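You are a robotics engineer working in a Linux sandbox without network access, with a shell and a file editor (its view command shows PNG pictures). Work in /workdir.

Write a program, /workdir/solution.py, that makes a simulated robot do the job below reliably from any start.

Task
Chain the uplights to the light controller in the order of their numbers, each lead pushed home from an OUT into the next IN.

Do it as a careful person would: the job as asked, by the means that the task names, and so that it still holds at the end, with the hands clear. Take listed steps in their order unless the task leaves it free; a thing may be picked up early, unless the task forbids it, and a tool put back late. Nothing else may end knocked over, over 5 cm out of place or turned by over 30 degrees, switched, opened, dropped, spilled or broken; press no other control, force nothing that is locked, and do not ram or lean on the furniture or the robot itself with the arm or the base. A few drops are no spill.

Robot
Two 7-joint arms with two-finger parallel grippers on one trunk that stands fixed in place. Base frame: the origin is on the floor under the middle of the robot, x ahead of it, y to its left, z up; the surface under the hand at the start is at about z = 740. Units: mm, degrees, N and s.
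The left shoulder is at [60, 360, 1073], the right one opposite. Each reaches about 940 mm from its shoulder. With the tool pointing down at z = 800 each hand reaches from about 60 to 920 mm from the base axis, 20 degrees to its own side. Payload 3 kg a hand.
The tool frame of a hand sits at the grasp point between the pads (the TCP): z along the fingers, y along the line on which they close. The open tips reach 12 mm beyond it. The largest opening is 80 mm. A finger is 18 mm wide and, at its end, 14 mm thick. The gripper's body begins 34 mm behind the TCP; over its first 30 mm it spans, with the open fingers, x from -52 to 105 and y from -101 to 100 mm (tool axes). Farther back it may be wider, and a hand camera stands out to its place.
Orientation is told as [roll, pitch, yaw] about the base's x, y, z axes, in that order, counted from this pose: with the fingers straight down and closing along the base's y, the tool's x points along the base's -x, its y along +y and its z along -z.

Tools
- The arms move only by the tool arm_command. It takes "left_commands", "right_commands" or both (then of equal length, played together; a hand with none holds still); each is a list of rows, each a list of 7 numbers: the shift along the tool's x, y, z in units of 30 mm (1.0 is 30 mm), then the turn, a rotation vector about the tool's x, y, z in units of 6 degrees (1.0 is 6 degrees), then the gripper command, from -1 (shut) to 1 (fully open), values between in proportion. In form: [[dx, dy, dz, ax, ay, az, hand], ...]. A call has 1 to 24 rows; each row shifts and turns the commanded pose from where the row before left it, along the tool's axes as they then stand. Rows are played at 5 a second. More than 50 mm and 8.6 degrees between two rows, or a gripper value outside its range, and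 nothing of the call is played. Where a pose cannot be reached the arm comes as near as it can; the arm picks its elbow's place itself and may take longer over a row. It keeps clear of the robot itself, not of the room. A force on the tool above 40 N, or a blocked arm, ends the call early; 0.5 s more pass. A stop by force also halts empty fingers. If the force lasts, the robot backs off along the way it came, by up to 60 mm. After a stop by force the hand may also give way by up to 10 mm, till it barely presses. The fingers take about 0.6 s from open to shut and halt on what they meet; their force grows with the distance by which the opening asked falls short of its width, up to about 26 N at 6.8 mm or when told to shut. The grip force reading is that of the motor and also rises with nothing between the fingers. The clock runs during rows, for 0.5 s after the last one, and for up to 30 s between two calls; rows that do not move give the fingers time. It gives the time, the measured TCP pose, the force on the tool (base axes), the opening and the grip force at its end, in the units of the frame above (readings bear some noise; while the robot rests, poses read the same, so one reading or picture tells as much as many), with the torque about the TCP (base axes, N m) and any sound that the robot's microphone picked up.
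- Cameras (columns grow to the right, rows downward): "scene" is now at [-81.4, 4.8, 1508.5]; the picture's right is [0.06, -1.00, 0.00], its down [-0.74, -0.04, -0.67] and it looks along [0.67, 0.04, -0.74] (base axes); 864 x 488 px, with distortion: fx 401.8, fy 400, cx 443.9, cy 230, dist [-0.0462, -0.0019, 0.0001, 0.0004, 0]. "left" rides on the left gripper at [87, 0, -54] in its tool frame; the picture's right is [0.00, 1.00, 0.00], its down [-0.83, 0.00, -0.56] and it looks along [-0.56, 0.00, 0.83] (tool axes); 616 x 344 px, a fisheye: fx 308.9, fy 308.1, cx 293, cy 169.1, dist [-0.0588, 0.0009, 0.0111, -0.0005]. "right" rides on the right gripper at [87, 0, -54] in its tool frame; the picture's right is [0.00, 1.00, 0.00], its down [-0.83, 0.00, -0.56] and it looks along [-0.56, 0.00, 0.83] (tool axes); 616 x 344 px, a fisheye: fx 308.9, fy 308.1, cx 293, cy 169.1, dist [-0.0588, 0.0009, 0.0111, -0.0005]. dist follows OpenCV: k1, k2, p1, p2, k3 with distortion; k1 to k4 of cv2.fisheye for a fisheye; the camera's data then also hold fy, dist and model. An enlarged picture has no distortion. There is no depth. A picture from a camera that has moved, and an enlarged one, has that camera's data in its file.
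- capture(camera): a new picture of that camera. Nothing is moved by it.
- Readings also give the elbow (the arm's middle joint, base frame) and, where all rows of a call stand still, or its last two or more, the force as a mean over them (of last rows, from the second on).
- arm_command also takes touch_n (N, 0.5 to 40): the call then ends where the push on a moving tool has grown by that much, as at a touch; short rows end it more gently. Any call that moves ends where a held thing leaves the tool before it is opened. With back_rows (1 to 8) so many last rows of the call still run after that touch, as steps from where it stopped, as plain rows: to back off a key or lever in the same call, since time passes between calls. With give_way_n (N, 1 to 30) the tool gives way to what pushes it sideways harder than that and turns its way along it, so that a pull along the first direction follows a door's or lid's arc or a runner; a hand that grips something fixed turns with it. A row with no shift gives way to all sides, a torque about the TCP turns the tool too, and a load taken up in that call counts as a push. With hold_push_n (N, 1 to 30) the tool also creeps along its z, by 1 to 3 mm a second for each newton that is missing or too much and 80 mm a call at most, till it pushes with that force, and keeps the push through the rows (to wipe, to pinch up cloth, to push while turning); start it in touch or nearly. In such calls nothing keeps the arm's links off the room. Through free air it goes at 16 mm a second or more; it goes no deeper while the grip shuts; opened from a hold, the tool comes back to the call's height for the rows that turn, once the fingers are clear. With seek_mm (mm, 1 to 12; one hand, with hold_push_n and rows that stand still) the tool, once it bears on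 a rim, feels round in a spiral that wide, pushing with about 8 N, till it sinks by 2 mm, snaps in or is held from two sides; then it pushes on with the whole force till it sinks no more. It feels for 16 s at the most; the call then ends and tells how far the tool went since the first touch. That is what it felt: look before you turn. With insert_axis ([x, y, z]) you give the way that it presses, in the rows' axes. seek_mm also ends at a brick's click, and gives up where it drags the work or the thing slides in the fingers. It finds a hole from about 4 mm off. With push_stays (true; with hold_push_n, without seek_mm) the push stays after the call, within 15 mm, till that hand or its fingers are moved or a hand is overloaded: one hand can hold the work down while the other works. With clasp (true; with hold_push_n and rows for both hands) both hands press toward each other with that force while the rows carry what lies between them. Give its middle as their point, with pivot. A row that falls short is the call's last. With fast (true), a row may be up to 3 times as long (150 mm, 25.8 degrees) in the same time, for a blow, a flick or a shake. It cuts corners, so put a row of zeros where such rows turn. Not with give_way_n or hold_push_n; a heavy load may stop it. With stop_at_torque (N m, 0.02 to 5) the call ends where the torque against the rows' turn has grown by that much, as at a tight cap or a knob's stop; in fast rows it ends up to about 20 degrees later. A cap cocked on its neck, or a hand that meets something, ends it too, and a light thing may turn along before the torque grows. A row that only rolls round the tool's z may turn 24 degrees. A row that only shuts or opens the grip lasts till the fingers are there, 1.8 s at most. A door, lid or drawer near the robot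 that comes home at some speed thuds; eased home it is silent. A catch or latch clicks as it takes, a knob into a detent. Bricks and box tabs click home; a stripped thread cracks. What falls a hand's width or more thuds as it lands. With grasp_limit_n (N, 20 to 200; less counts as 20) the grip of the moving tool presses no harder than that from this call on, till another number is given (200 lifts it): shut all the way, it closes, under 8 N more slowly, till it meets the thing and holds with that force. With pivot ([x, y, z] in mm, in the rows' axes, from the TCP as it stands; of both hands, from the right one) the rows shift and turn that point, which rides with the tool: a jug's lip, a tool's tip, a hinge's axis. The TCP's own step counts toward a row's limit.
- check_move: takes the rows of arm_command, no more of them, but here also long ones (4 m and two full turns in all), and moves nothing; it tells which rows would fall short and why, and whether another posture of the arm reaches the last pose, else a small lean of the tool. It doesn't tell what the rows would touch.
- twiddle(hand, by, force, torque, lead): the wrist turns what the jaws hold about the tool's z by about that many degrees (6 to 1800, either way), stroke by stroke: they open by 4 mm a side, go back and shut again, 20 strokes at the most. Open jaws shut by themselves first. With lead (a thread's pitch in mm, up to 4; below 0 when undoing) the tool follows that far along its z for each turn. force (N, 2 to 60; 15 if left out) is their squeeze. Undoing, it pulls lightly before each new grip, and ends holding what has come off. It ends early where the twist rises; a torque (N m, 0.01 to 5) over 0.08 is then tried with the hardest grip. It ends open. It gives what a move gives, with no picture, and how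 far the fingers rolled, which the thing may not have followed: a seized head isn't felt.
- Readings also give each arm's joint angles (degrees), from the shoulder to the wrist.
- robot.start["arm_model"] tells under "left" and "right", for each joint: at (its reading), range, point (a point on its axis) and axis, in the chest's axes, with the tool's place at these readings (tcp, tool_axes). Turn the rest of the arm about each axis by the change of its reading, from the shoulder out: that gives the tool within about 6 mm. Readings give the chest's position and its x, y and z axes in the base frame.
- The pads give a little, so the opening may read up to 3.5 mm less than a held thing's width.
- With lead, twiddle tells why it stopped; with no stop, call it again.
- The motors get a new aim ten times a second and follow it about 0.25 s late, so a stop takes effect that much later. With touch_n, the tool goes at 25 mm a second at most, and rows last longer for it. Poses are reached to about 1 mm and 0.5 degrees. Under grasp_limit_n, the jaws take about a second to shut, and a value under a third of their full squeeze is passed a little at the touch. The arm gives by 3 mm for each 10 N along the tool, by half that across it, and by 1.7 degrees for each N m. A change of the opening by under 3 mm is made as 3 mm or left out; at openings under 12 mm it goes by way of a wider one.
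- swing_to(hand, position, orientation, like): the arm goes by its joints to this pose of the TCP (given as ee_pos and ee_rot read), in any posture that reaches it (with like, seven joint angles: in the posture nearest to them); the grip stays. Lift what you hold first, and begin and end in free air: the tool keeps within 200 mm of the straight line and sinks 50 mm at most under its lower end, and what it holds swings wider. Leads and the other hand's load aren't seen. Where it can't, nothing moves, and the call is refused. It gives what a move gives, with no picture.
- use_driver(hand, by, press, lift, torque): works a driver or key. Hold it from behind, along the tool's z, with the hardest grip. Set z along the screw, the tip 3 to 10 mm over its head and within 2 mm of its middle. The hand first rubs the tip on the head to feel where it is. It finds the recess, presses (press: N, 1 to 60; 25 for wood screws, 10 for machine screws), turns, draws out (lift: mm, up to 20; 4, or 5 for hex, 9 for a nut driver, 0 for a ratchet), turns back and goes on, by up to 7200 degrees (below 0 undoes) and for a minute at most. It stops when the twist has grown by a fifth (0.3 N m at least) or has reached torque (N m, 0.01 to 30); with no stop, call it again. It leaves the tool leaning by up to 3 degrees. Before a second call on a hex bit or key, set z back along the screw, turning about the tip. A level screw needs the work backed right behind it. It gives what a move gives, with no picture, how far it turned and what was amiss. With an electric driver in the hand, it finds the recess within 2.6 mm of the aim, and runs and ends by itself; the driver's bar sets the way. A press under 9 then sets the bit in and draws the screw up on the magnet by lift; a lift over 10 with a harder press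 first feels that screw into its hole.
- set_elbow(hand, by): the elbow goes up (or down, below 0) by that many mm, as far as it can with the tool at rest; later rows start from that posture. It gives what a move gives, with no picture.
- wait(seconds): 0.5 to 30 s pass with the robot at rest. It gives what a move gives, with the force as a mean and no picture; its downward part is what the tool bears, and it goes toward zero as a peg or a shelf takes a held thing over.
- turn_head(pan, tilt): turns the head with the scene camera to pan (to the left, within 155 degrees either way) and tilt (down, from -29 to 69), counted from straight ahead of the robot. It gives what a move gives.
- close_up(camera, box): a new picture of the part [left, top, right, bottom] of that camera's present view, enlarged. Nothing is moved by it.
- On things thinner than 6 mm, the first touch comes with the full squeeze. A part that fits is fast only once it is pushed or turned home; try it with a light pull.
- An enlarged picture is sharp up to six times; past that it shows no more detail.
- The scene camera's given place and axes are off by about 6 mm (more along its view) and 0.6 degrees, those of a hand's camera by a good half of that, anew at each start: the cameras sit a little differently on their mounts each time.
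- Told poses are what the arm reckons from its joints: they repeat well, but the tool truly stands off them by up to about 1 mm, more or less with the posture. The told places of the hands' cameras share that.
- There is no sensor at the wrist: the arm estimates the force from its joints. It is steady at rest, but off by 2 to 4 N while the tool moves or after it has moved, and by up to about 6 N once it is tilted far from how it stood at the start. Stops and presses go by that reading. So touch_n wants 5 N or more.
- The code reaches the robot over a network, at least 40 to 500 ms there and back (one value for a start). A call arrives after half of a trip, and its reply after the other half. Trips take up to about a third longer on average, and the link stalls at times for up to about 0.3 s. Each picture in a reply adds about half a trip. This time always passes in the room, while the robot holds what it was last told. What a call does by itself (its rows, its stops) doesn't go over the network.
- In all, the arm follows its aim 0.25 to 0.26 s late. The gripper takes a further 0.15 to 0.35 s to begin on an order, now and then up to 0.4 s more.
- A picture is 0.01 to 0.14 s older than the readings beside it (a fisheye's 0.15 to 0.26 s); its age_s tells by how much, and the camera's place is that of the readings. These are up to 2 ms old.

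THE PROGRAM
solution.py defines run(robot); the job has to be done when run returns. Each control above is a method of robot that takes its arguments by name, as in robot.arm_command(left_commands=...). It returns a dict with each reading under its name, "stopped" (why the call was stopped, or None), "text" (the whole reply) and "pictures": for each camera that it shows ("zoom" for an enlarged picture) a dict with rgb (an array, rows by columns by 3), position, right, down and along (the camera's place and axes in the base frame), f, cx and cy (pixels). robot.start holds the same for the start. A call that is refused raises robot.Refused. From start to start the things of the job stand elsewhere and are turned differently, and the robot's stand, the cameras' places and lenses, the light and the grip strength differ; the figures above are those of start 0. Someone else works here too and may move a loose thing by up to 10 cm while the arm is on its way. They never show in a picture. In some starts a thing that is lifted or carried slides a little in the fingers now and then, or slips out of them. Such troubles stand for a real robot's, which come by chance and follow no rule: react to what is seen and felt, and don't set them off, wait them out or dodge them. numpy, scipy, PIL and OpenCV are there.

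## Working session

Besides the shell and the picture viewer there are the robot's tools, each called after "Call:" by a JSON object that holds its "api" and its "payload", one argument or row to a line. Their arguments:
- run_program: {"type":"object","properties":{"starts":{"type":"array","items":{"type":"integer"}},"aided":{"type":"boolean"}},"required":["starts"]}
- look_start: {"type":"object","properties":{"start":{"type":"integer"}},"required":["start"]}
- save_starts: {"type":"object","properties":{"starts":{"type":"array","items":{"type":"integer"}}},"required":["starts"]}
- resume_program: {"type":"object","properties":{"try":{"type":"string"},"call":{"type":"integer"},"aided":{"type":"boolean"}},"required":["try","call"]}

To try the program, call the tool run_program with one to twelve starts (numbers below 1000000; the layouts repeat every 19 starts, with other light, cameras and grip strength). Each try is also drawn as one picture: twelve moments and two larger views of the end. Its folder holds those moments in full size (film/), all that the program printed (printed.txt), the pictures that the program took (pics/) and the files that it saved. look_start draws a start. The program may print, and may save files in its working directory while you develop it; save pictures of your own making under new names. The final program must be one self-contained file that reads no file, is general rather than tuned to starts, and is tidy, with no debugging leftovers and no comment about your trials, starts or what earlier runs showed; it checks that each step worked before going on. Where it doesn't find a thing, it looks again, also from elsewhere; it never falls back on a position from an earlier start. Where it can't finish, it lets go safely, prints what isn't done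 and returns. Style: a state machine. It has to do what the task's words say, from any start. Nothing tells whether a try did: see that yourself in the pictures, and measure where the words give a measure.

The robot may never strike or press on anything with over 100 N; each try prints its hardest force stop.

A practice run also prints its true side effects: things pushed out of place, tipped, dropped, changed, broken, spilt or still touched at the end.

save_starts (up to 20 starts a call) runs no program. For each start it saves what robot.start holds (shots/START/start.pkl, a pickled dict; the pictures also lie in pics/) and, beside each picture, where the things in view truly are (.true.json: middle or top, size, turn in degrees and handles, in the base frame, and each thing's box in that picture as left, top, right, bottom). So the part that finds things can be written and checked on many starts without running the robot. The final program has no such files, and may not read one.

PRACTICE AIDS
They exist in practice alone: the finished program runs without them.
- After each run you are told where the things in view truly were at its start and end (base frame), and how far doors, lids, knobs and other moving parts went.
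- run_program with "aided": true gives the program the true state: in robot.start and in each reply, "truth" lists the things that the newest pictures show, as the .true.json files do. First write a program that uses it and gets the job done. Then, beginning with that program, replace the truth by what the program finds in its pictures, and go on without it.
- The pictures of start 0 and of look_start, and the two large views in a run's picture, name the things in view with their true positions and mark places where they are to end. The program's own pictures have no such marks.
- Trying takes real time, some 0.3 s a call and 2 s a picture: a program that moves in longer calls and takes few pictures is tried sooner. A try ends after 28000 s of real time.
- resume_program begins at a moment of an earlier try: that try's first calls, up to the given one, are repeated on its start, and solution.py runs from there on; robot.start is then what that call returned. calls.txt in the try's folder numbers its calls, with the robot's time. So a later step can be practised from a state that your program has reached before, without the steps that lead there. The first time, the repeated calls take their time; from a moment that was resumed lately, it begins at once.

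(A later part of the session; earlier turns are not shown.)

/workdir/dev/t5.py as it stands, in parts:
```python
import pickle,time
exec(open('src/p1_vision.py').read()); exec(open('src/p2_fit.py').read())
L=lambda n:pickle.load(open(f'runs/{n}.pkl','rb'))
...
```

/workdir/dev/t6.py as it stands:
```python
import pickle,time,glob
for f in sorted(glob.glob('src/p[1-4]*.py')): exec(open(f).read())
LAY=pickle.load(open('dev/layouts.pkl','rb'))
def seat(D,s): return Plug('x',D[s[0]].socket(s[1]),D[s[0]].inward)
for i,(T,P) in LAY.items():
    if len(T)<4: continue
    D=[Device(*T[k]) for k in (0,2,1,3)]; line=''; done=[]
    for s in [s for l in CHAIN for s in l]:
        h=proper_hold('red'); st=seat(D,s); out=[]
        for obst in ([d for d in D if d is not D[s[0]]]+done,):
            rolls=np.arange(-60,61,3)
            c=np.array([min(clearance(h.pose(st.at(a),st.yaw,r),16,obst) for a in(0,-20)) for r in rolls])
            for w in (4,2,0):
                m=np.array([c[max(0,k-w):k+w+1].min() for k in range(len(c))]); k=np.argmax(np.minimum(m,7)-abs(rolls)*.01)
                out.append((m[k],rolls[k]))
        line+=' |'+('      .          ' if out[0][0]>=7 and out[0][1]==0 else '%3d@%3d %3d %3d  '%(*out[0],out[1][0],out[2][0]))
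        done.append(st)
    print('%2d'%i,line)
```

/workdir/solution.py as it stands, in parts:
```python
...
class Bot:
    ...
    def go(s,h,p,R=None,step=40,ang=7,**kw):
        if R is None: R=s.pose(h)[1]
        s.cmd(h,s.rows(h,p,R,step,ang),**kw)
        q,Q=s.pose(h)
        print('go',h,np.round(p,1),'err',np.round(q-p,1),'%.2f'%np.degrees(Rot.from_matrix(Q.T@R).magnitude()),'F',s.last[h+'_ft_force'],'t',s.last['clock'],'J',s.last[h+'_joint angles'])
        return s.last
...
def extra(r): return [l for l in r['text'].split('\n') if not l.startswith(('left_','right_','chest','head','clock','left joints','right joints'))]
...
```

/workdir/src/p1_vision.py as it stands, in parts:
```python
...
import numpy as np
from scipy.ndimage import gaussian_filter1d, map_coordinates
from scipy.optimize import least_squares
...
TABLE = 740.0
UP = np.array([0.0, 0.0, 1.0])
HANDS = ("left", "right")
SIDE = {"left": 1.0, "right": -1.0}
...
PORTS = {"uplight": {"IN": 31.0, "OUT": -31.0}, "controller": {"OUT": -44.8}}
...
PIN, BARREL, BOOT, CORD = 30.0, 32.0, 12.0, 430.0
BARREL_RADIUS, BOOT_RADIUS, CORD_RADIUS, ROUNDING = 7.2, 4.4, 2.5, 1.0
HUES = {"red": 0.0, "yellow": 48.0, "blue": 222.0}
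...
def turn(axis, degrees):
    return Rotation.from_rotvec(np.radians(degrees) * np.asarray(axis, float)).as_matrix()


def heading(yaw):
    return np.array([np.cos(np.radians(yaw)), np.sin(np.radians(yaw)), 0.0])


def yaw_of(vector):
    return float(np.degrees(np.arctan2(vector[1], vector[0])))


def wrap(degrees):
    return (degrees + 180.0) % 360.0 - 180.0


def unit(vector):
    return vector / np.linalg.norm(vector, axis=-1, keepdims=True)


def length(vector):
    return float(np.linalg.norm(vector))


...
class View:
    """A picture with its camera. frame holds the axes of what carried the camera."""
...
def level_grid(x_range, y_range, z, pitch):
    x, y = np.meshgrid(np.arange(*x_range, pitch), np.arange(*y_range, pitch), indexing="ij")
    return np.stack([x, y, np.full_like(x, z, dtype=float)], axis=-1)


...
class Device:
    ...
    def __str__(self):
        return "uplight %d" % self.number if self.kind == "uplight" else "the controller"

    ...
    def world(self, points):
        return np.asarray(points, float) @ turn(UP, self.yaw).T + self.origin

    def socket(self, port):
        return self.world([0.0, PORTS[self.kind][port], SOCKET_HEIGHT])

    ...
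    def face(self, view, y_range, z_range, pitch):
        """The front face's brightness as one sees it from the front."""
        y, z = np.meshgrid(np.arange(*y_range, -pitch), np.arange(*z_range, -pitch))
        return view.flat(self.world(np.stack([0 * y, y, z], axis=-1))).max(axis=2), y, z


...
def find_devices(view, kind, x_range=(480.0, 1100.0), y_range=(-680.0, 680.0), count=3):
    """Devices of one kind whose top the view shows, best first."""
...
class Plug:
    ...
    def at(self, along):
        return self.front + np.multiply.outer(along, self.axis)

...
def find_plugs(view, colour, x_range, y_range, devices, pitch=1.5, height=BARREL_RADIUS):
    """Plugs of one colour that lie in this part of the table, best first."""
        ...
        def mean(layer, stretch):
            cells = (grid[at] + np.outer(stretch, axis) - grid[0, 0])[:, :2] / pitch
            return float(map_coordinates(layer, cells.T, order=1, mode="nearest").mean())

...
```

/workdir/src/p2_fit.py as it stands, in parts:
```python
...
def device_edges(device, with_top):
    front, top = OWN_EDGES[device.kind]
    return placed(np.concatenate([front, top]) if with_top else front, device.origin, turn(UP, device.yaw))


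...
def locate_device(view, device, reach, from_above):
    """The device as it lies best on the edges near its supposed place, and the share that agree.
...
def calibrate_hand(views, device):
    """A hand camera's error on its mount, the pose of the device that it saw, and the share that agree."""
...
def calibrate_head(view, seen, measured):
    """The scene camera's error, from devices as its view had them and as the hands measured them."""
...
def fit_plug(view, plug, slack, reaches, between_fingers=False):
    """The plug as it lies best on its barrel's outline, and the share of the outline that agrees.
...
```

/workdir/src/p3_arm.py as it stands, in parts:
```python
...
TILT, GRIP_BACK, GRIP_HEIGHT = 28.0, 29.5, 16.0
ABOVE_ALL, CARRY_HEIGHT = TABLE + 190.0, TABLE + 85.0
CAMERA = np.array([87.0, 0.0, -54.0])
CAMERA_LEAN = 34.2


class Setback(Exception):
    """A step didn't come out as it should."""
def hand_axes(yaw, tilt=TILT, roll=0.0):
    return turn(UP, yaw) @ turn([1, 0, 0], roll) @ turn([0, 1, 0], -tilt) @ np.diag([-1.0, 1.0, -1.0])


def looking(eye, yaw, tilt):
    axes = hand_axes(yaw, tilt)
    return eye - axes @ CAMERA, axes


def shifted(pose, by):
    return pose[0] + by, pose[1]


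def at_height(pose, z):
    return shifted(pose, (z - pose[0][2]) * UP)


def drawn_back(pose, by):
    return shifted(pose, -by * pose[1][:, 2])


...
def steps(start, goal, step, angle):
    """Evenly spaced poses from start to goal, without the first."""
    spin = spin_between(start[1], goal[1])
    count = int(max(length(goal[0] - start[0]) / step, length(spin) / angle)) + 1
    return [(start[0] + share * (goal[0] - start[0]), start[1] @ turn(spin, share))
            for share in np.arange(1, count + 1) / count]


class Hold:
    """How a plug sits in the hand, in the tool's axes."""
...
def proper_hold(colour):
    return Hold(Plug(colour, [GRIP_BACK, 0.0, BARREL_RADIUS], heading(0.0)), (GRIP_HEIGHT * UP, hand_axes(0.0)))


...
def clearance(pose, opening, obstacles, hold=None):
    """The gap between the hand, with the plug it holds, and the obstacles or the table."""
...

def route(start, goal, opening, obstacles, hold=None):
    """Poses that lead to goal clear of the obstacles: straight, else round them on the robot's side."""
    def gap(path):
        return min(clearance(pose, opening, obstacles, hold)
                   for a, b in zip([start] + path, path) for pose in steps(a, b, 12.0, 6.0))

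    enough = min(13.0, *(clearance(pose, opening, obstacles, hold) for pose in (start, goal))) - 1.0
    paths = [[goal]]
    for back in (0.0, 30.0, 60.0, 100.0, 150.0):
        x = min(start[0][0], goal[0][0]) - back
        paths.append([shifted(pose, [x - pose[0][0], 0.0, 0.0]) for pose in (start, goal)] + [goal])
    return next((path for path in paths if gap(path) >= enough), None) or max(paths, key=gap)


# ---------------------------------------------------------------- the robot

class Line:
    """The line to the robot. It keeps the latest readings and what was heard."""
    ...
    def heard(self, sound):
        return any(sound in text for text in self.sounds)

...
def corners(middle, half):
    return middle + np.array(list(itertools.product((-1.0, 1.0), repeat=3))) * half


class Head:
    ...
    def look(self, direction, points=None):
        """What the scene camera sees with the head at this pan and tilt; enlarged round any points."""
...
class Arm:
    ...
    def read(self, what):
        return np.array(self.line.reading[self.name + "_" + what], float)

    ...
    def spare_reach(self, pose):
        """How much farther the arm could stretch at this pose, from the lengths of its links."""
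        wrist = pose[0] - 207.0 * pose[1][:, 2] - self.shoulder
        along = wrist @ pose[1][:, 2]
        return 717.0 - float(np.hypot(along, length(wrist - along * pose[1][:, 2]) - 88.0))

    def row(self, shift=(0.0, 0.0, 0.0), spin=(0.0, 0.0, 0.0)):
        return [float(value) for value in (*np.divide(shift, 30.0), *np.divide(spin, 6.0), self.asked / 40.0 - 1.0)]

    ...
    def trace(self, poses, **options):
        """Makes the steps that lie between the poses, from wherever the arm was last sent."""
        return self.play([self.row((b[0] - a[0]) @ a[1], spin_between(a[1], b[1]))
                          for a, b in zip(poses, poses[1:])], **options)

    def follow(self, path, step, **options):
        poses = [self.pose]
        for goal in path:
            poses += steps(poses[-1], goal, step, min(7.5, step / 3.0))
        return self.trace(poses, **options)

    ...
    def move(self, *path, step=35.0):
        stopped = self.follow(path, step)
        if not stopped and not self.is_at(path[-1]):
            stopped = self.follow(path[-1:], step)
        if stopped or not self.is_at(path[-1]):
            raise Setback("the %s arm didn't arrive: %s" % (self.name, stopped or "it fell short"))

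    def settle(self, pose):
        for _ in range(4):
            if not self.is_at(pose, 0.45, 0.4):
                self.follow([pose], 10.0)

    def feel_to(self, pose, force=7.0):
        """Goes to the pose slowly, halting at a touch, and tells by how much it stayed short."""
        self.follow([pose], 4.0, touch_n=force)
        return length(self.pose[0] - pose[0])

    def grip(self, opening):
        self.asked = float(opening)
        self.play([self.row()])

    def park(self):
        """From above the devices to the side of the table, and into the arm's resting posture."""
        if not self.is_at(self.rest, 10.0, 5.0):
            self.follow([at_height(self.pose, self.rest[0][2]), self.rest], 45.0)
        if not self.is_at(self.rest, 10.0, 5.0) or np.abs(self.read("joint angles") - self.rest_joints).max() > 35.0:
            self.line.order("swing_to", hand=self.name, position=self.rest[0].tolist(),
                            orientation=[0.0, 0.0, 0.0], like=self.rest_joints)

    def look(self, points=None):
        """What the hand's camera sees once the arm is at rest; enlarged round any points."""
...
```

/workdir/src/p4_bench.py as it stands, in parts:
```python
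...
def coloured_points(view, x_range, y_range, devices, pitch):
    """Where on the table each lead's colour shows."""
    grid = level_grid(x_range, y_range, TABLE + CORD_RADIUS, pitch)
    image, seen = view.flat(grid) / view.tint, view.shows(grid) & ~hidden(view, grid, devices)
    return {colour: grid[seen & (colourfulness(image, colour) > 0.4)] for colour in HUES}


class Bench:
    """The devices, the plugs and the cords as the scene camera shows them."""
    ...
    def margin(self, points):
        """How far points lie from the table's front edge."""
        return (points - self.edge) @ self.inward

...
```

```bash
cd /workdir && python3 - <<'E'
p=open('src/p3_arm.py').read()
old=p[p.index('def route('):p.index('# ---------------------------------------------------------------- the robot')]
new='''def path_clearance(poses, opening, obstacles, hold=None):
    return min(clearance(pose, opening, obstacles, hold)
               for a, b in zip(poses, poses[1:]) for pose in steps(a, b, 12.0, 6.0))


def clearest(paths, opening, obstacles, hold=None):
    """The first of these paths that is about as clear as its ends are, else the clearest."""
    enough = min(13.0, *(clearance(paths[0][end], opening, obstacles, hold) for end in (0, -1))) - 1.0
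    gaps = []
    for path in paths:
        gaps.append(path_clearance(path, opening, obstacles, hold))
        if gaps[-1] >= enough:
            break
    return paths[int(np.argmax(gaps))]


def route(start, goal, opening, obstacles, hold=None):
    """Poses that lead to goal clear of the obstacles: straight, else round them on the robot's side."""
    paths = [[start, goal]]
    for back in (0.0, 30.0, 60.0, 100.0, 150.0):
        x = min(start[0][0], goal[0][0]) - back
        paths.append([start] + [shifted(pose, [x - pose[0][0], 0.0, 0.0]) for pose in (start, goal)] + [goal])
    return clearest(paths, opening, obstacles, hold)[1:]


def way_up(pose, height, opening, obstacles, hold=None):
    """Poses that lead from pose back along the fingers and then up to a height."""
    near = drawn_back(pose, 30.0)
    tops = [at_height(shifted(near, [-back, side, 0.0]), max(height, near[0][2]))
            for back in (15.0, 50.0, 100.0) for side in (0.0, -0.6 * back, 0.6 * back)]
    return [near, clearest([[near, top] for top in tops], opening, obstacles, hold)[-1]]


def roll_and_twist(hold, seat, obstacles):
    """The roll about the plug's axis that lets the hand past the obstacles, and the twist it has room for."""
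    rolls = np.arange(-63.0, 64.0, 1.5)
    gaps = np.array([min(clearance(hold.pose(seat.at(along), seat.yaw, roll), 2 * BARREL_RADIUS, obstacles)
                         for along in (0.0, -25.0)) for roll in rolls])
    choices = []
    for reach in range(1, 9):
        least = minimum_filter1d(gaps, 2 * reach + 1, mode="constant", cval=-99.0)
        merit = np.minimum(least, 3.0) + 0.15 * np.minimum(least, 12.0) + 0.6 * reach - 0.01 * np.abs(rolls)
        choices.append((merit.max(), rolls[merit.argmax()], 1.5 * reach))
    return max(choices)[1:]


'''
p=p.replace(old,new)
p=p.replace('''    def feel_to(self, pose, force=7.0):
        """Goes to the pose slowly, halting at a touch, and tells by how much it stayed short."""
        self.follow([pose], 4.0, touch_n=force)
''','''    def feel_to(self, pose, step, force=7.0):
        """Goes to the pose slowly, halting at a touch, and tells by how much it stayed short."""
        self.follow([pose], step, touch_n=force)
''')
p=p.replace('''    def park(self):''','''    def travel(self, pose):
        """From above the devices to another pose above them."""
        height = max(self.pose[0][2], pose[0][2])
        self.move(at_height(self.pose, max(self.pose[0][2], ABOVE_ALL)), at_height(pose, (height + pose[0][2]) / 2), pose)

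    def park(self):''')
open('src/p3_arm.py','w').write(p)
p=open('src/p1_vision.py').read()
p=p.replace("import gaussian_filter1d, map_coordinates","import gaussian_filter1d, map_coordinates, minimum_filter1d")
open('src/p1_vision.py','w').write(p)
E
cat > src/p5_grasp.py <<'E'


# ---------------------------------------------------------------- where to take a plug and where to lay it

TETHER = 330.0


class Grasp:
    """A way to take a plug: the hand's pose, its opening, and the thickness between the fingers."""

    def __init__(self, point, yaw, tilt, thickness, cost):
        height = np.interp(abs(tilt), (0.0, TILT), (13.3, GRIP_HEIGHT))
        axes = hand_axes(yaw, tilt)
        ahead = axes[:, 2] * (height - BARREL_RADIUS) / -axes[2, 2]
        self.pose = at_height((point - ahead, axes), TABLE + height)
        self.point, self.yaw, self.tilt, self.thickness, self.cost = point, yaw, tilt, thickness, cost
        self.opening = thickness + 11.0

    def gap(self, points):
        """The distance from where the fingers land to the nearest of these points on the table."""
        along, across, _ = ((points - self.point) @ turn(UP, self.yaw)).T
        behind = 0.16 * self.tilt
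        beyond = np.maximum(np.abs(along + behind) - 10.0 - behind, 0.0), np.maximum(np.abs(across) - self.opening / 2 - 14.0, 0.0)
        return float(np.hypot(*beyond).min(initial=99.0))


def proper_grasps(plug):
    """The grasps with which a plug can be pushed home. Jaws that come askew turn it as they shut."""
    point = plug.at(-GRIP_BACK + (GRIP_HEIGHT - BARREL_RADIUS) * np.tan(np.radians(TILT)))
    grasps = [Grasp(point, plug.yaw + skew, TILT, 2 * BARREL_RADIUS, abs(skew) / 10.0)
              for skew in (0.0, -10.0, 10.0, -20.0, 20.0)]
    for grasp in grasps:
        grasp.opening += 3.0 * grasp.cost
    return grasps


def cord_from(plug, points):
    """The first part of a plug's cord, traced through the points of its colour."""
    path, direction = [plug.tail], plug.axis * [-1.0, -1.0, 0.0]
    for _ in range(16):
        offsets = (points - path[-1]) * [1.0, 1.0, 0.0]
        distance = np.linalg.norm(offsets, axis=1) + 1e-6
        near = (distance > 6.0) & (distance < 16.0) & (offsets @ direction > 0.8 * distance)
        if near.sum() < 4:
            break
        direction = unit(offsets[near].mean(axis=0))
        path.append(path[-1] + 8.0 * direction)
    return np.array(path)


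def shifting_grasps(plug, cord):
    """The grasps that will do to lay a plug elsewhere: on its barrel, its pin or its cord."""
    places = [(plug.at(along), plug.yaw, thickness, cost) for along, thickness, cost in (
        (-22.0, 2 * BARREL_RADIUS, 0.0), (-10.0, 2 * BARREL_RADIUS, 0.5), (16.0, 6.4, 3.0))]
    places += [(cord[i], yaw_of(cord[i - 1] - cord[i + 1]), 2 * CORD_RADIUS, 3.0 + 0.3 * i) for i in range(1, len(cord) - 1)]
    return [Grasp(point, wrap(yaw + flip), tilt, thickness, cost + flip / 360.0)
            for point, yaw, thickness, cost in places for flip in (0.0, 180.0) for tilt in (0.0, TILT)]


def others_among(points, plug, cord):
    """Those of the coloured points that belong neither to this plug nor to the traced part of its cord."""
    own = points[plug.colour]
    apart = (plug.distance(own) > 7.0) & (cdist(own[:, :2], cord[:, :2]).min(axis=1, initial=99.0) > 9.0)
    return np.concatenate([own[apart]] + [part for colour, part in points.items() if colour != plug.colour])


def best_grasp(grasps, arm, obstacles, clutter):
    """The cheapest grasp that the arm reaches and that has room, if there is one."""
    for grasp in sorted(grasps, key=lambda grasp: grasp.cost - 0.3 * min(grasp.gap(clutter), 4.0)):
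        if (arm.reaches(grasp.pose) and grasp.gap(clutter) > 0.5
                and clearance(grasp.pose, grasp.opening, obstacles) > 5.0):
            return grasp
    return None


def free_spot(bench, plug, anchors, fits):
    """A plug as it would lie well: near its place, on bare table, within its cord's reach of the anchors."""
    fronts = level_grid((-300.0, 301.0), (-330.0, 331.0), BARREL_RADIUS - plug.front[2] + TABLE, 15.0).reshape(-1, 3) + plug.front
    axis = unit(np.mean([device.inward for device in bench.devices], axis=0))
    clutter = others_among(bench.cords, plug, plug.at(np.array([-52.0, -60.0, -68.0])))
    costs = np.linalg.norm(fronts - plug.front, axis=1) / 100.0
    gaps = np.min([cdist(fronts + along * axis, clutter).min(axis=1, initial=99.0) for along in (15.0, -25.0, -50.0)], axis=0)
    costs += np.maximum(45.0 - gaps, 0.0) / 6.0 + np.maximum(120.0 - bench.margin(fronts), 0.0) / 10.0
    costs += np.maximum(70.0 - np.min([thing.distance(fronts) for thing in bench.obstacles], axis=0), 0.0) / 10.0
    for anchor in anchors:
        costs += np.maximum(np.linalg.norm(fronts - (BARREL + BOOT) * axis - anchor, axis=1) - TETHER + 20.0, 0.0) / 5.0
    for index in np.argsort(costs)[:150]:
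        spot = Plug(plug.colour, fronts[index], axis)
        if fits(spot):
            return spot
    raise Setback("there is no room for the %s plug" % plug.colour)
E
cat > src/p6_job.py <<'E'


# ---------------------------------------------------------------- the job

HEAD_DIRECTIONS = [(0.0, 45.0), (14.0, 51.0), (-14.0, 51.0), (0.0, 38.0)]
MOST_SETBACKS, MOST_SHIFTS = 14, 14


class Job:
    """A state machine: each state is a method that returns the next one."""

    def __init__(self, robot):
        self.line = Line(robot)
        self.head = Head(self.line)
        self.arms = [Arm(self.line, name) for name in HANDS]
        self.bench, self.area, self.head_turns = None, None, 0
        self.calibrated, self.snapped = False, set()
        self.setbacks, self.shifts = 0, 0
        self.arm = self.socket = self.plug = self.grasp = self.hold = self.anchors = None

    def run(self):
        state = self.survey
        while state:
            try:
                state = state()
            except (Setback, self.line.robot.Refused) as trouble:
                print("Setback in %s: %s" % (state.__name__, trouble))
                self.setbacks += 1
                state = self.recover if state != self.recover else self.survey
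                if self.setbacks > MOST_SETBACKS + 2:
                    state = self.report

    def is_home(self, socket):
        return socket in self.bench.plugged and self.bench.gap(socket) < (7.0 if socket in self.snapped else 1.5)

    def survey(self):
        """Takes the arms out of the way and sees how things stand."""
        for arm in self.arms:
            arm.park()
        if self.setbacks > MOST_SETBACKS:
            return self.report
        area, self.area = self.area, None
        self.head_turns += 1
        self.bench = Bench(self.head, HEAD_DIRECTIONS[(self.head_turns - 1) % len(HEAD_DIRECTIONS)], area)
        self.head_turns -= 1
        self.area = self.bench.area
        return self.plan if self.calibrated else self.calibrate

    def calibrate(self):
        """Each hand looks at an uplight from several sides, which tells how all cameras sit."""
        seen, measured = [], []
        for arm in self.arms:
            device = max(self.bench.devices[1:], key=lambda device: SIDE[arm.name] * device.origin[1])
            views = []
            for yaw, rise in ((-30.0, 55.0), (30.0, 55.0), (30.0, 32.0), (-30.0, 32.0)):
                target = device.world([30.0, 0.0, 110.0])
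                sight = turn(UP, device.yaw / 2 + yaw) @ turn([0, 1, 0], rise)[:, 0]
                arm.travel(looking(target - 270.0 * sight, device.yaw / 2 + yaw, 90.0 - rise - CAMERA_LEAN))
                views.append(arm.look(corners(target, 75.0 if views else 110.0)))
                if len(views) == 1:
                    found = find_devices(views[0], "uplight", *[(at - 110.0, at + 110.0) for at in device.middle[:2]], 1)
                    if not found:
                        raise Setback("the %s hand doesn't see %s" % (arm.name, device))
                    seen.append(device)
                    device = locate_device(views[0], found[0], 6.0, True)[0]
            mount, device, share = calibrate_hand(views, device)
            if share < 0.6:
                raise Setback("the %s camera's pictures don't agree" % arm.name)
            arm.mount = mount
            measured.append(device)
            arm.park()
        mount, share = calibrate_head(self.bench.close, seen, measured)
        if share < 0.4:
            raise Setback("the scene camera doesn't agree with the hands")
        self.head.mount, self.calibrated = mount, True
        return self.survey

    def lead_for(self, link):
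        """The colour of the lead that makes a link: the one that is begun, else the handiest."""
        bench = self.bench
        begun = [bench.plugged[socket].colour for socket in link if socket in bench.plugged]
        if begun:
            return begun[0]
        links = [other for other in CHAIN if not any(socket in bench.plugged for socket in other)]
        colours = [colour for colour in HUES if len(bench.loose[colour]) == 2]
        if len(colours) < len(links):
            self.head_turns += 1
            raise Setback("not all plugs are in view")

        def cost(order):
            return sum((sum(plug.front[1] for plug in bench.loose[colour]) - sum(bench.seat(socket).front[1] for socket in other)) ** 2
                       for colour, other in zip(order, links))

        return min(itertools.permutations(colours, len(links)), key=cost)[links.index(link)]

    def ease(self, arm, plug, socket=None):
        """How much reach the arm has to spare in taking a plug and pushing it into a socket."""
        hold = proper_hold(plug.colour)
        return min(arm.spare_reach(hold.pose(place.front, place.yaw))
                   for place in [plug] + ([self.bench.seat(socket)] if socket else []))

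    def plan(self):
        """Chooses the next socket, the plug for it and the arm."""
        bench = self.bench
        open_ends = [(link, socket) for link in CHAIN for socket in link if not self.is_home(socket)]
        if not open_ends:
            return self.report
        link, self.socket = open_ends[0]
        partner = link[1 - link.index(self.socket)]
        if self.socket in bench.plugged:
            self.plug = bench.plugged[self.socket]
            self.arm = max(self.arms, key=lambda arm: self.ease(arm, self.plug))
            return self.take_again
        side = np.sign(bench.seat(self.socket).front[1] - bench.seat(partner).front[1])
        plugs = sorted(bench.loose[self.lead_for(link)], key=lambda plug: -side * plug.front[1])
        if not plugs:
            self.head_turns += 1
            raise Setback("the plug isn't in view")
        self.plug, self.goal, self.must_shift = plugs[0], self.socket, False
        self.anchors = [plug.tail for plug in plugs[1:] or [bench.plugged[partner]]]
        if len(plugs) == 2 and length(plugs[1].tail - bench.seat(self.socket).tail) > TETHER + 40.0:
            self.plug, self.goal, self.must_shift = plugs[1], partner, True
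            self.anchors = [plugs[0].tail, bench.seat(self.socket).tail]
        self.arm = max(self.arms, key=lambda arm: self.ease(arm, self.plug, self.goal))
        if self.ease(self.arm, self.plug, self.goal) < SPARE_REACH:
            self.arm, self.must_shift = max(self.arms, key=lambda arm: self.ease(arm, self.plug)), True
        return self.inspect

    def inspect(self):
        """Looks at the plug from above and chooses how to take it."""
        arm, bench, middle = self.arm, self.bench, self.plug.middle
        yaw = float(np.clip(self.plug.yaw, -60.0, 60.0))
        poses = [at_height((middle - back * heading(yaw), hand_axes(yaw, tilt)), ABOVE_ALL)
                 for back, tilt in ((10.0, -12.0), (50.0, 0.0), (90.0, 12.0))]
        arm.travel(next((pose for pose in poses if arm.reaches(pose)), poses[-1]))
        view = arm.look(corners(self.plug.tail, [105.0, 105.0, 0.0]))
        ranges = [(at - 150.0, at + 150.0) for at in middle[:2]]
        found = [plug for plug in find_plugs(view, self.plug.colour, *ranges, bench.devices) if plug.score > 0.5]
        if not found or min(length(plug.middle - middle) for plug in found) > 30.0:
            raise Setback("the %s plug isn't where it was" % self.plug.colour)
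        rough = min(found, key=lambda plug: length(plug.middle - middle))
        self.plug, share = fit_plug(view, rough, (3.0, 3.0, 0.1, 0.1, 5.0), (3.0, 1.5))
        points = coloured_points(view, *ranges, bench.devices, 1.5)
        cord = cord_from(self.plug, points[self.plug.colour])
        clutter = others_among(points, self.plug, cord)
        self.grasp = best_grasp(proper_grasps(self.plug), arm, bench.obstacles, clutter)
        if self.grasp is None:
            self.grasp, self.must_shift = best_grasp(shifting_grasps(self.plug, cord), arm, bench.obstacles, clutter), True
        if self.grasp is None:
            raise Setback("the %s plug can't be taken" % self.plug.colour)
        return self.take

    def holds(self):
        return -3.0 < self.arm.opening - self.grasp.thickness < 1.2

    def take(self):
        """Takes the plug and lifts it."""
        arm, grasp, obstacles = self.arm, self.grasp, self.bench.obstacles
        near, top = way_up(grasp.pose, ABOVE_ALL, grasp.opening, obstacles)
        arm.asked = grasp.opening
        arm.move(top, near)
        arm.settle(drawn_back(grasp.pose, 18.0))
        if arm.feel_to(grasp.pose, 3.0) > 3.0:
            raise Setback("the fingers met something above the %s plug" % self.plug.colour)
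        arm.grip(0.0)
        if not self.holds():
            raise Setback("the fingers missed the %s plug" % self.plug.colour)
        straightened = turn(UP, wrap(2.0 * (grasp.yaw - self.plug.yaw)) / 2.0 if grasp.thickness > 6.0 else 0.0)
        self.hold = Hold(Plug(self.plug.colour, grasp.point + straightened @ (self.plug.front - grasp.point),
                              straightened @ self.plug.axis), arm.pose)
        arm.move(*way_up(grasp.pose, CARRY_HEIGHT, grasp.thickness, obstacles, self.hold), step=20.0)
        if not self.holds():
            raise Setback("the %s plug slipped out" % self.plug.colour)
        return self.lay_down if self.must_shift else self.aim

    def lay_down(self):
        """Lays the plug where it can be taken well."""
        arm, bench, grasp = self.arm, self.bench, self.grasp
        self.shifts += 1

        def pose_for(spot):
            yaw = grasp.yaw - self.plug.yaw + spot.yaw
            axes = hand_axes(yaw, grasp.tilt)
            return at_height((spot.front - axes @ self.hold.front, axes), grasp.pose[0][2] + 1.0)

        def fits(spot):
            return (arm.reaches(pose_for(spot)) and clearance(pose_for(spot), grasp.opening, bench.obstacles) > 10.0
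                    and clearance(proper_grasps(spot)[0].pose, 30.0, bench.obstacles) > 20.0
                    and max(self.ease(other, spot, self.goal) for other in self.arms) > 2 * SPARE_REACH)

        pose = pose_for(free_spot(bench, self.plug, self.anchors, fits))
        near, top = way_up(pose, CARRY_HEIGHT, grasp.thickness, bench.obstacles, self.hold)
        arm.move(*route(arm.pose, top, grasp.thickness, bench.obstacles, self.hold), near, step=20.0)
        arm.feel_to(pose, 4.0)
        return self.let_go

    def aim(self):
        """Measures the socket and the plug in one picture, in front of the device's plain face."""
        arm, bench, (number, port) = self.arm, self.bench, self.socket
        device = bench.devices[number]
        across, height = (np.sign(PORTS[device.kind][port]) * 45.0, 112.0) if number else (25.0, 72.0)
        poses = [self.hold.pose(device.world([-back, across, height]), device.yaw) for back in (85.0, 105.0, 130.0, 160.0)]
        pose = next((pose for pose in poses if clearance(pose, 15.0, bench.obstacles, self.hold) > 15.0), poses[-1])
        arm.move(*route(arm.pose, pose, 15.0, bench.obstacles, self.hold), step=20.0)
        expected = self.hold.plug(arm.pose)
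        view = arm.look(np.concatenate([corners(expected.middle, 20.0), corners(bench.seat(self.socket).front, 25.0),
                                        device_edges(device, False)[:, 0]]))
        if not self.holds():
            raise Setback("the %s plug slipped out" % self.plug.colour)
        plug, plug_share = fit_plug(view, expected, (2.0, 2.0, 2.0, 2.0, 0.5), (3.0, 1.5, 0.8), True)
        located, share = locate_device(view, device, 8.0, False)
        if share < 0.5:
            raise Setback("%s isn't where it was" % device)
        bench.devices[number] = located
        if plug_share < 0.5:
            return self.lay_down
        self.hold = Hold(plug, arm.pose)
        return self.enter

    def inserted(self, depth, twist=0.0):
        """The hand's pose that has the pin so deep in the socket."""
        seat = self.bench.seat(self.socket)
        return self.hold.pose(seat.at(depth - PIN), seat.yaw, self.roll + twist)

    def depth(self):
        seat = self.bench.seat(self.socket)
        return PIN + float((self.hold.plug(self.arm.pose).front - seat.front) @ seat.axis)

    def enter(self):
        """Brings the pin into the socket's mouth."""
        arm, bench = self.arm, self.bench
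        others = [thing for thing in bench.obstacles if thing is not bench.devices[self.socket[0]]]
        self.roll, self.twist = roll_and_twist(self.hold, bench.seat(self.socket), others)
        back = min(self.depth(), -45.0)
        paths = [[arm.pose, shifted(self.inserted(back - more), rise * UP), self.inserted(-15.0)]
                 for more in (0.0, 30.0, 60.0) for rise in (25.0, 10.0)]
        arm.move(*clearest(paths, 15.0, bench.obstacles, self.hold)[1:], step=15.0)
        arm.settle(self.inserted(-5.0))
        self.line.sounds.clear()
        self.unloaded = arm.read("ft_force")
        arm.feel_to(self.inserted(8.0), 1.5, 8.0)
        if self.depth() < 4.0:
            arm.move(*paths[0][:0:-1], step=15.0)
            raise Setback("the pin missed the socket")
        return self.push

    def push(self):
        """Feeds the plug in, twisting it to and fro so that the device needn't take a hard push."""
        arm, axis = self.arm, self.bench.seat(self.socket).axis
        sent, allowed = self.depth(), 8.0
        for _ in range(60):
            before = self.depth()
            force = float((self.unloaded - arm.read("ft_force")) @ axis)
            feed = float(np.clip(0.25 * (allowed - force) + 0.8, 0.0, 2.2))
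            twists = self.twist * np.array([0.0, 0.5, 1.0, 0.5, 0.0, -0.5, -1.0, -0.5, 0.0])
            stopped = arm.trace([self.inserted(sent + feed * i / 8, twist) for i, twist in enumerate(twists)])
            sent += feed
            if self.line.heard("snap"):
                self.snapped.add(self.socket)
                break
            if stopped or self.depth() > PIN + 4.0 or allowed > 24.0:
                break
            allowed += 1.0 if self.depth() - before < 0.5 else 0.0
        return self.let_go

    def take_again(self):
        raise Setback("not written")

    def let_go(self):
        """Opens the fingers and takes the hand up and away."""
        arm = self.arm
        arm.grip(arm.opening + 9.0)
        arm.move(*way_up(arm.pose, ABOVE_ALL, arm.opening, self.bench.obstacles), step=20.0)
        self.hold = None
        return self.survey

    def recover(self):
        if self.arm is None or self.arm.pose[0][2] > ABOVE_ALL - 10.0:
            return self.survey
        return self.let_go()

    def report(self):
        for link in CHAIN:
            for number, port in link:
                if self.bench is None or not self.is_home((number, port)):
                    print("Not done: no plug is home in the %s of %s." % (port, "uplight %d" % number if number else "the controller"))


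def run(robot):
    Job(robot).run()
E
python3 - <<'E'
p=open('/workdir/src/p3_arm.py').read()
p=p.replace('''    def row(self''','''    def reaches(self, pose):
        return self.spare_reach(pose) > SPARE_REACH and -115.0 < yaw_of(np.cross(pose[1][:, 1], UP)) < 100.0

    def row(self''')
p=p.replace("CAMERA_LEAN = 34.2\n","CAMERA_LEAN, SPARE_REACH = 34.2, 12.0\n")
open('/workdir/src/p3_arm.py','w').write(p)
E
cat > dev/wrap.py <<'E'


# ======== dev wrapper (logging only) ========
import pickle, time, traceback, builtins
_log = open('log.txt', 'w'); _n = [0]; _calls = [0]; _truth = {}; _job = [None]
def L(*a):
    _log.write(' '.join(np.array2string(x, precision=1, suppress_small=True, floatmode='fixed') if isinstance(x, np.ndarray) else '%.2f' % x if isinstance(x, (float, np.floating)) else str(x) for x in a) + '\n'); _log.flush()
def print(*a):
    L('PRINT', *a); builtins.print(*a)
def _near(name, p):
    c = [a for a in _truth.get('now', []) if a['name'] == name]
    if not c: return None
    return min(c, key=lambda a: np.linalg.norm(np.array(a['centre']) - p))
def _tdev(d):
    a = _near('uplight' if d.kind == 'uplight' else 'light controller', d.middle)
    if a is None or length((np.array(a['centre']) - d.middle)[:2]) > 60: return ''
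    return 'err %s yaw %.1f' % (np.round((d.middle - a['centre'])[:2], 1), wrap(d.yaw - a['yaw'] - 90))
def _tplug(p):
    a = _near(p.colour + ' plug', p.at(-7))
    if a is None: return ''
    return 'err %s yaw %.1f tilt %s' % (np.round((p.at(-7) - a['centre']) @ p.frame, 1), wrap(p.yaw - a['yaw'] - 90), a.get('tilt'))
class _Robot:
    def __init__(s, r): s.r, s.start, s.Refused = r, r.start, r.Refused; _truth['now'] = r.start.get('truth', [])
    def __getattr__(s, name):
        def call(**kw):
            _calls[0] += 1
            rep = getattr(s.r, name)(**kw)
            if rep.get('truth'): _truth['now'] = rep['truth']
            if rep.get('stopped') or rep.get('heard'): L('   !', name, '#%d' % _calls[0], rep.get('stopped'), rep.get('heard'))
            return rep
        return call
_vi = View.__init__
def _view(s, picture, frame, mount):
    _vi(s, picture, frame, mount)
    if _job[0] and not any(picture is a.first_picture for a in _job[0].arms):
        _n[0] += 1; s.n = _n[0]
        pickle.dump(dict(picture=picture, frame=frame, mount=mount, truth=_truth.get('now')), open('v%d.pkl' % _n[0], 'wb'))
        cv2.imwrite('v%d.jpg' % _n[0], picture['rgb'][:, :, ::-1]); L('   view', _n[0])
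View.__init__ = _view
def _wrap(name, tell):
    f = globals()[name]
    def g(*a, **k):
        r = f(*a, **k); L('  ', name, *tell(r, *a)); return r
    globals()[name] = g
_wrap('locate_device', lambda r, v, d, *a: (r[0].kind, r[0].origin, r[0].yaw, 'share', r[1], 'moved', r[0].origin - d.origin, r[0].yaw - d.yaw, 'score', d.score, _tdev(r[0])))
_wrap('calibrate_hand', lambda r, *a: (np.round(r[0], 2).tolist(), r[1].origin, r[1].yaw, r[2], _tdev(r[1])))
_wrap('calibrate_head', lambda r, *a: (np.round(r[0], 2).tolist(), r[1]))
_wrap('fit_plug', lambda r, v, p, *a: (r[0].front, r[0].yaw, 'share', r[1], 'moved', (r[0].front - p.front) @ p.frame, 'pitch', float(np.degrees(np.arcsin(r[0].axis[2]))), 'dyaw', r[0].yaw - p.yaw, _tplug(r[0]), '| prior', _tplug(p)))
_wrap('roll_and_twist', lambda r, h, s, o: (*r, 'clear', min(clearance(h.pose(s.front, s.yaw, r[0] + t), 14.4, o) for t in (-r[1], r[1]))))
_wrap('best_grasp', lambda r, g, a, o, c: (r.point, r.yaw, r.tilt, r.thickness, 'cost', r.cost, 'gap', r.gap(c), 'clear', clearance(r.pose, r.opening, o)) if r else (None, [(a.reaches(x.pose), round(x.gap(c)), round(clearance(x.pose, x.opening, o))) for x in g[:5]]))
_wrap('free_spot', lambda r, *a: (r.front, r.yaw))
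_bi = Bench.__init__
def _bench(s, *a):
    _bi(s, *a)
    L('   edge', s.edge, yaw_of(s.inward), 'plugged', [(k, p.colour, round(p.score, 2), round(s.gap(k), 1)) for k, p in s.plugged.items()])
    for c in s.loose:
        for p in s.loose[c]: L('   loose', c, p.front, p.yaw, p.score, _tplug(p))
Bench.__init__ = _bench
_tr = Arm.trace
def _trace(s, poses, **o):
    r = _tr(s, poses, **o); j = _job[0]
    if j.state in ('push', 'enter') and getattr(j, 'unloaded', None) is not None and j.hold and j.depth() > -8:
        seat = j.bench.seat(j.socket); p = j.hold.plug(s.pose); d = j.bench.devices[j.socket[0]]
        L('     #%d d' % _calls[0], j.depth(), 'off', ((p.front - seat.front) @ seat.frame)[1:], 'F', (j.unloaded - s.read('ft_force')) @ seat.frame, 'op', s.opening, _tplug(p), '|', _tdev(d))
    return r
Arm.trace = _trace
def _state(name):
    f = getattr(Job, name)
    def g(s):
        _job[0] = s; s.state = name
        L('==', name, '#%d' % _calls[0], 't', float(s.line.reading['clock']), *((s.arm.name, s.socket, s.plug.colour, 'J', s.arm.read('joint angles').round().astype(int).tolist(), 'op', s.arm.opening) if s.arm and s.plug and name not in ('survey', 'plan') else ()))
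        return f(s)
    g.__name__ = name; setattr(Job, name, g)
for _name in [k for k in ('survey calibrate plan inspect take lay_down aim enter push take_again let_go recover report withdraw pull_out relocate put_back fetch').split() if hasattr(Job, k)]: _state(_name)
def run(robot):
    t = time.time()
    try: Job(_Robot(robot)).run()
    except Exception: L(traceback.format_exc()); raise
    L('real', time.time() - t)
E
cat > dev/build.sh <<'E'
#!/bin/sh
cd /workdir; if [ "$1" = final ]; then cat src/p*.py > solution.py; else cat src/p*.py dev/wrap.py $1 > solution.py; fi; python3 -m py_compile solution.py && wc -l solution.py
E
chmod +x dev/build.sh; echo "
MOST_SETBACKS = 3" > dev/x.py; dev/build.sh dev/x.py
```

```text
1381 solution.py
```

Call:
{"api": "run_program", "payload": {
  "starts": [0],
  "aided": true
}}

```text
start 0: the program ran to its end; ended at 493 s after 262 calls; force stops 1, the hardest at 40 N; side effects: none; picture: runs/017_start0/film.png
truly, at the start (base frame, mm): red lead middle [510.0, 377.0, 743.0]; red plug middle [670.0, 415.0, 747.0], turned -116.0 degrees; red plug middle [577.0, 227.0, 747.0], turned -116.0 degrees; blue lead middle [432.0, -5.0, 743.0]; blue plug middle [507.0, 141.0, 747.0], turned -67.0 degrees; blue plug middle [589.0, -52.0, 747.0], turned -67.0 degrees; yellow lead middle [487.0, -342.0, 743.0]; yellow plug middle [567.0, -198.0, 747.0], turned -69.0 degrees; yellow plug middle [644.0, -393.0, 747.0], turned -69.0 degrees; uplight middle [691.0, -236.0, 819.0], turned -84.0 degrees; uplight middle [713.0, 92.0, 819.0], turned -83.0 degrees; uplight middle [718.0, -78.0, 819.0], turned -96.0 degrees; light controller middle [732.0, 290.0, 785.0], turned -90.0 degrees
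truly, at the end (base frame, mm): red lead middle [549.0, 115.0, 812.0]; red plug middle [665.0, 223.0, 790.0], turned -81.0 degrees; red plug middle [679.0, 3.0, 790.0], turned -118.0 degrees; blue lead middle [519.0, 44.0, 765.0]; blue plug middle [639.0, 114.0, 790.0], turned -83.0 degrees; blue plug middle [652.0, -53.0, 790.0], turned -118.0 degrees; yellow lead middle [456.0, -347.0, 743.0]; yellow plug middle [567.0, -198.0, 748.0], turned -68.0 degrees; yellow plug middle [589.0, -455.0, 748.0], turned -89.0 degrees; uplight middle [691.0, -236.0, 819.0], turned -84.0 degrees
Setback in lay_down: there is no room for the yellow plug
Setback in lay_down: there is no room for the yellow plug
Setback in take: the right arm didn't arrive: stopped in row 11 (right hand): the arm was blocked (forearm on something outside); the commanded pose is now the measured one
Setback in lay_down: there is no room for the yellow plug
Not done: no plug is home in the OUT of uplight 2.
Not done: no plug is home in the IN of uplight 3.
```

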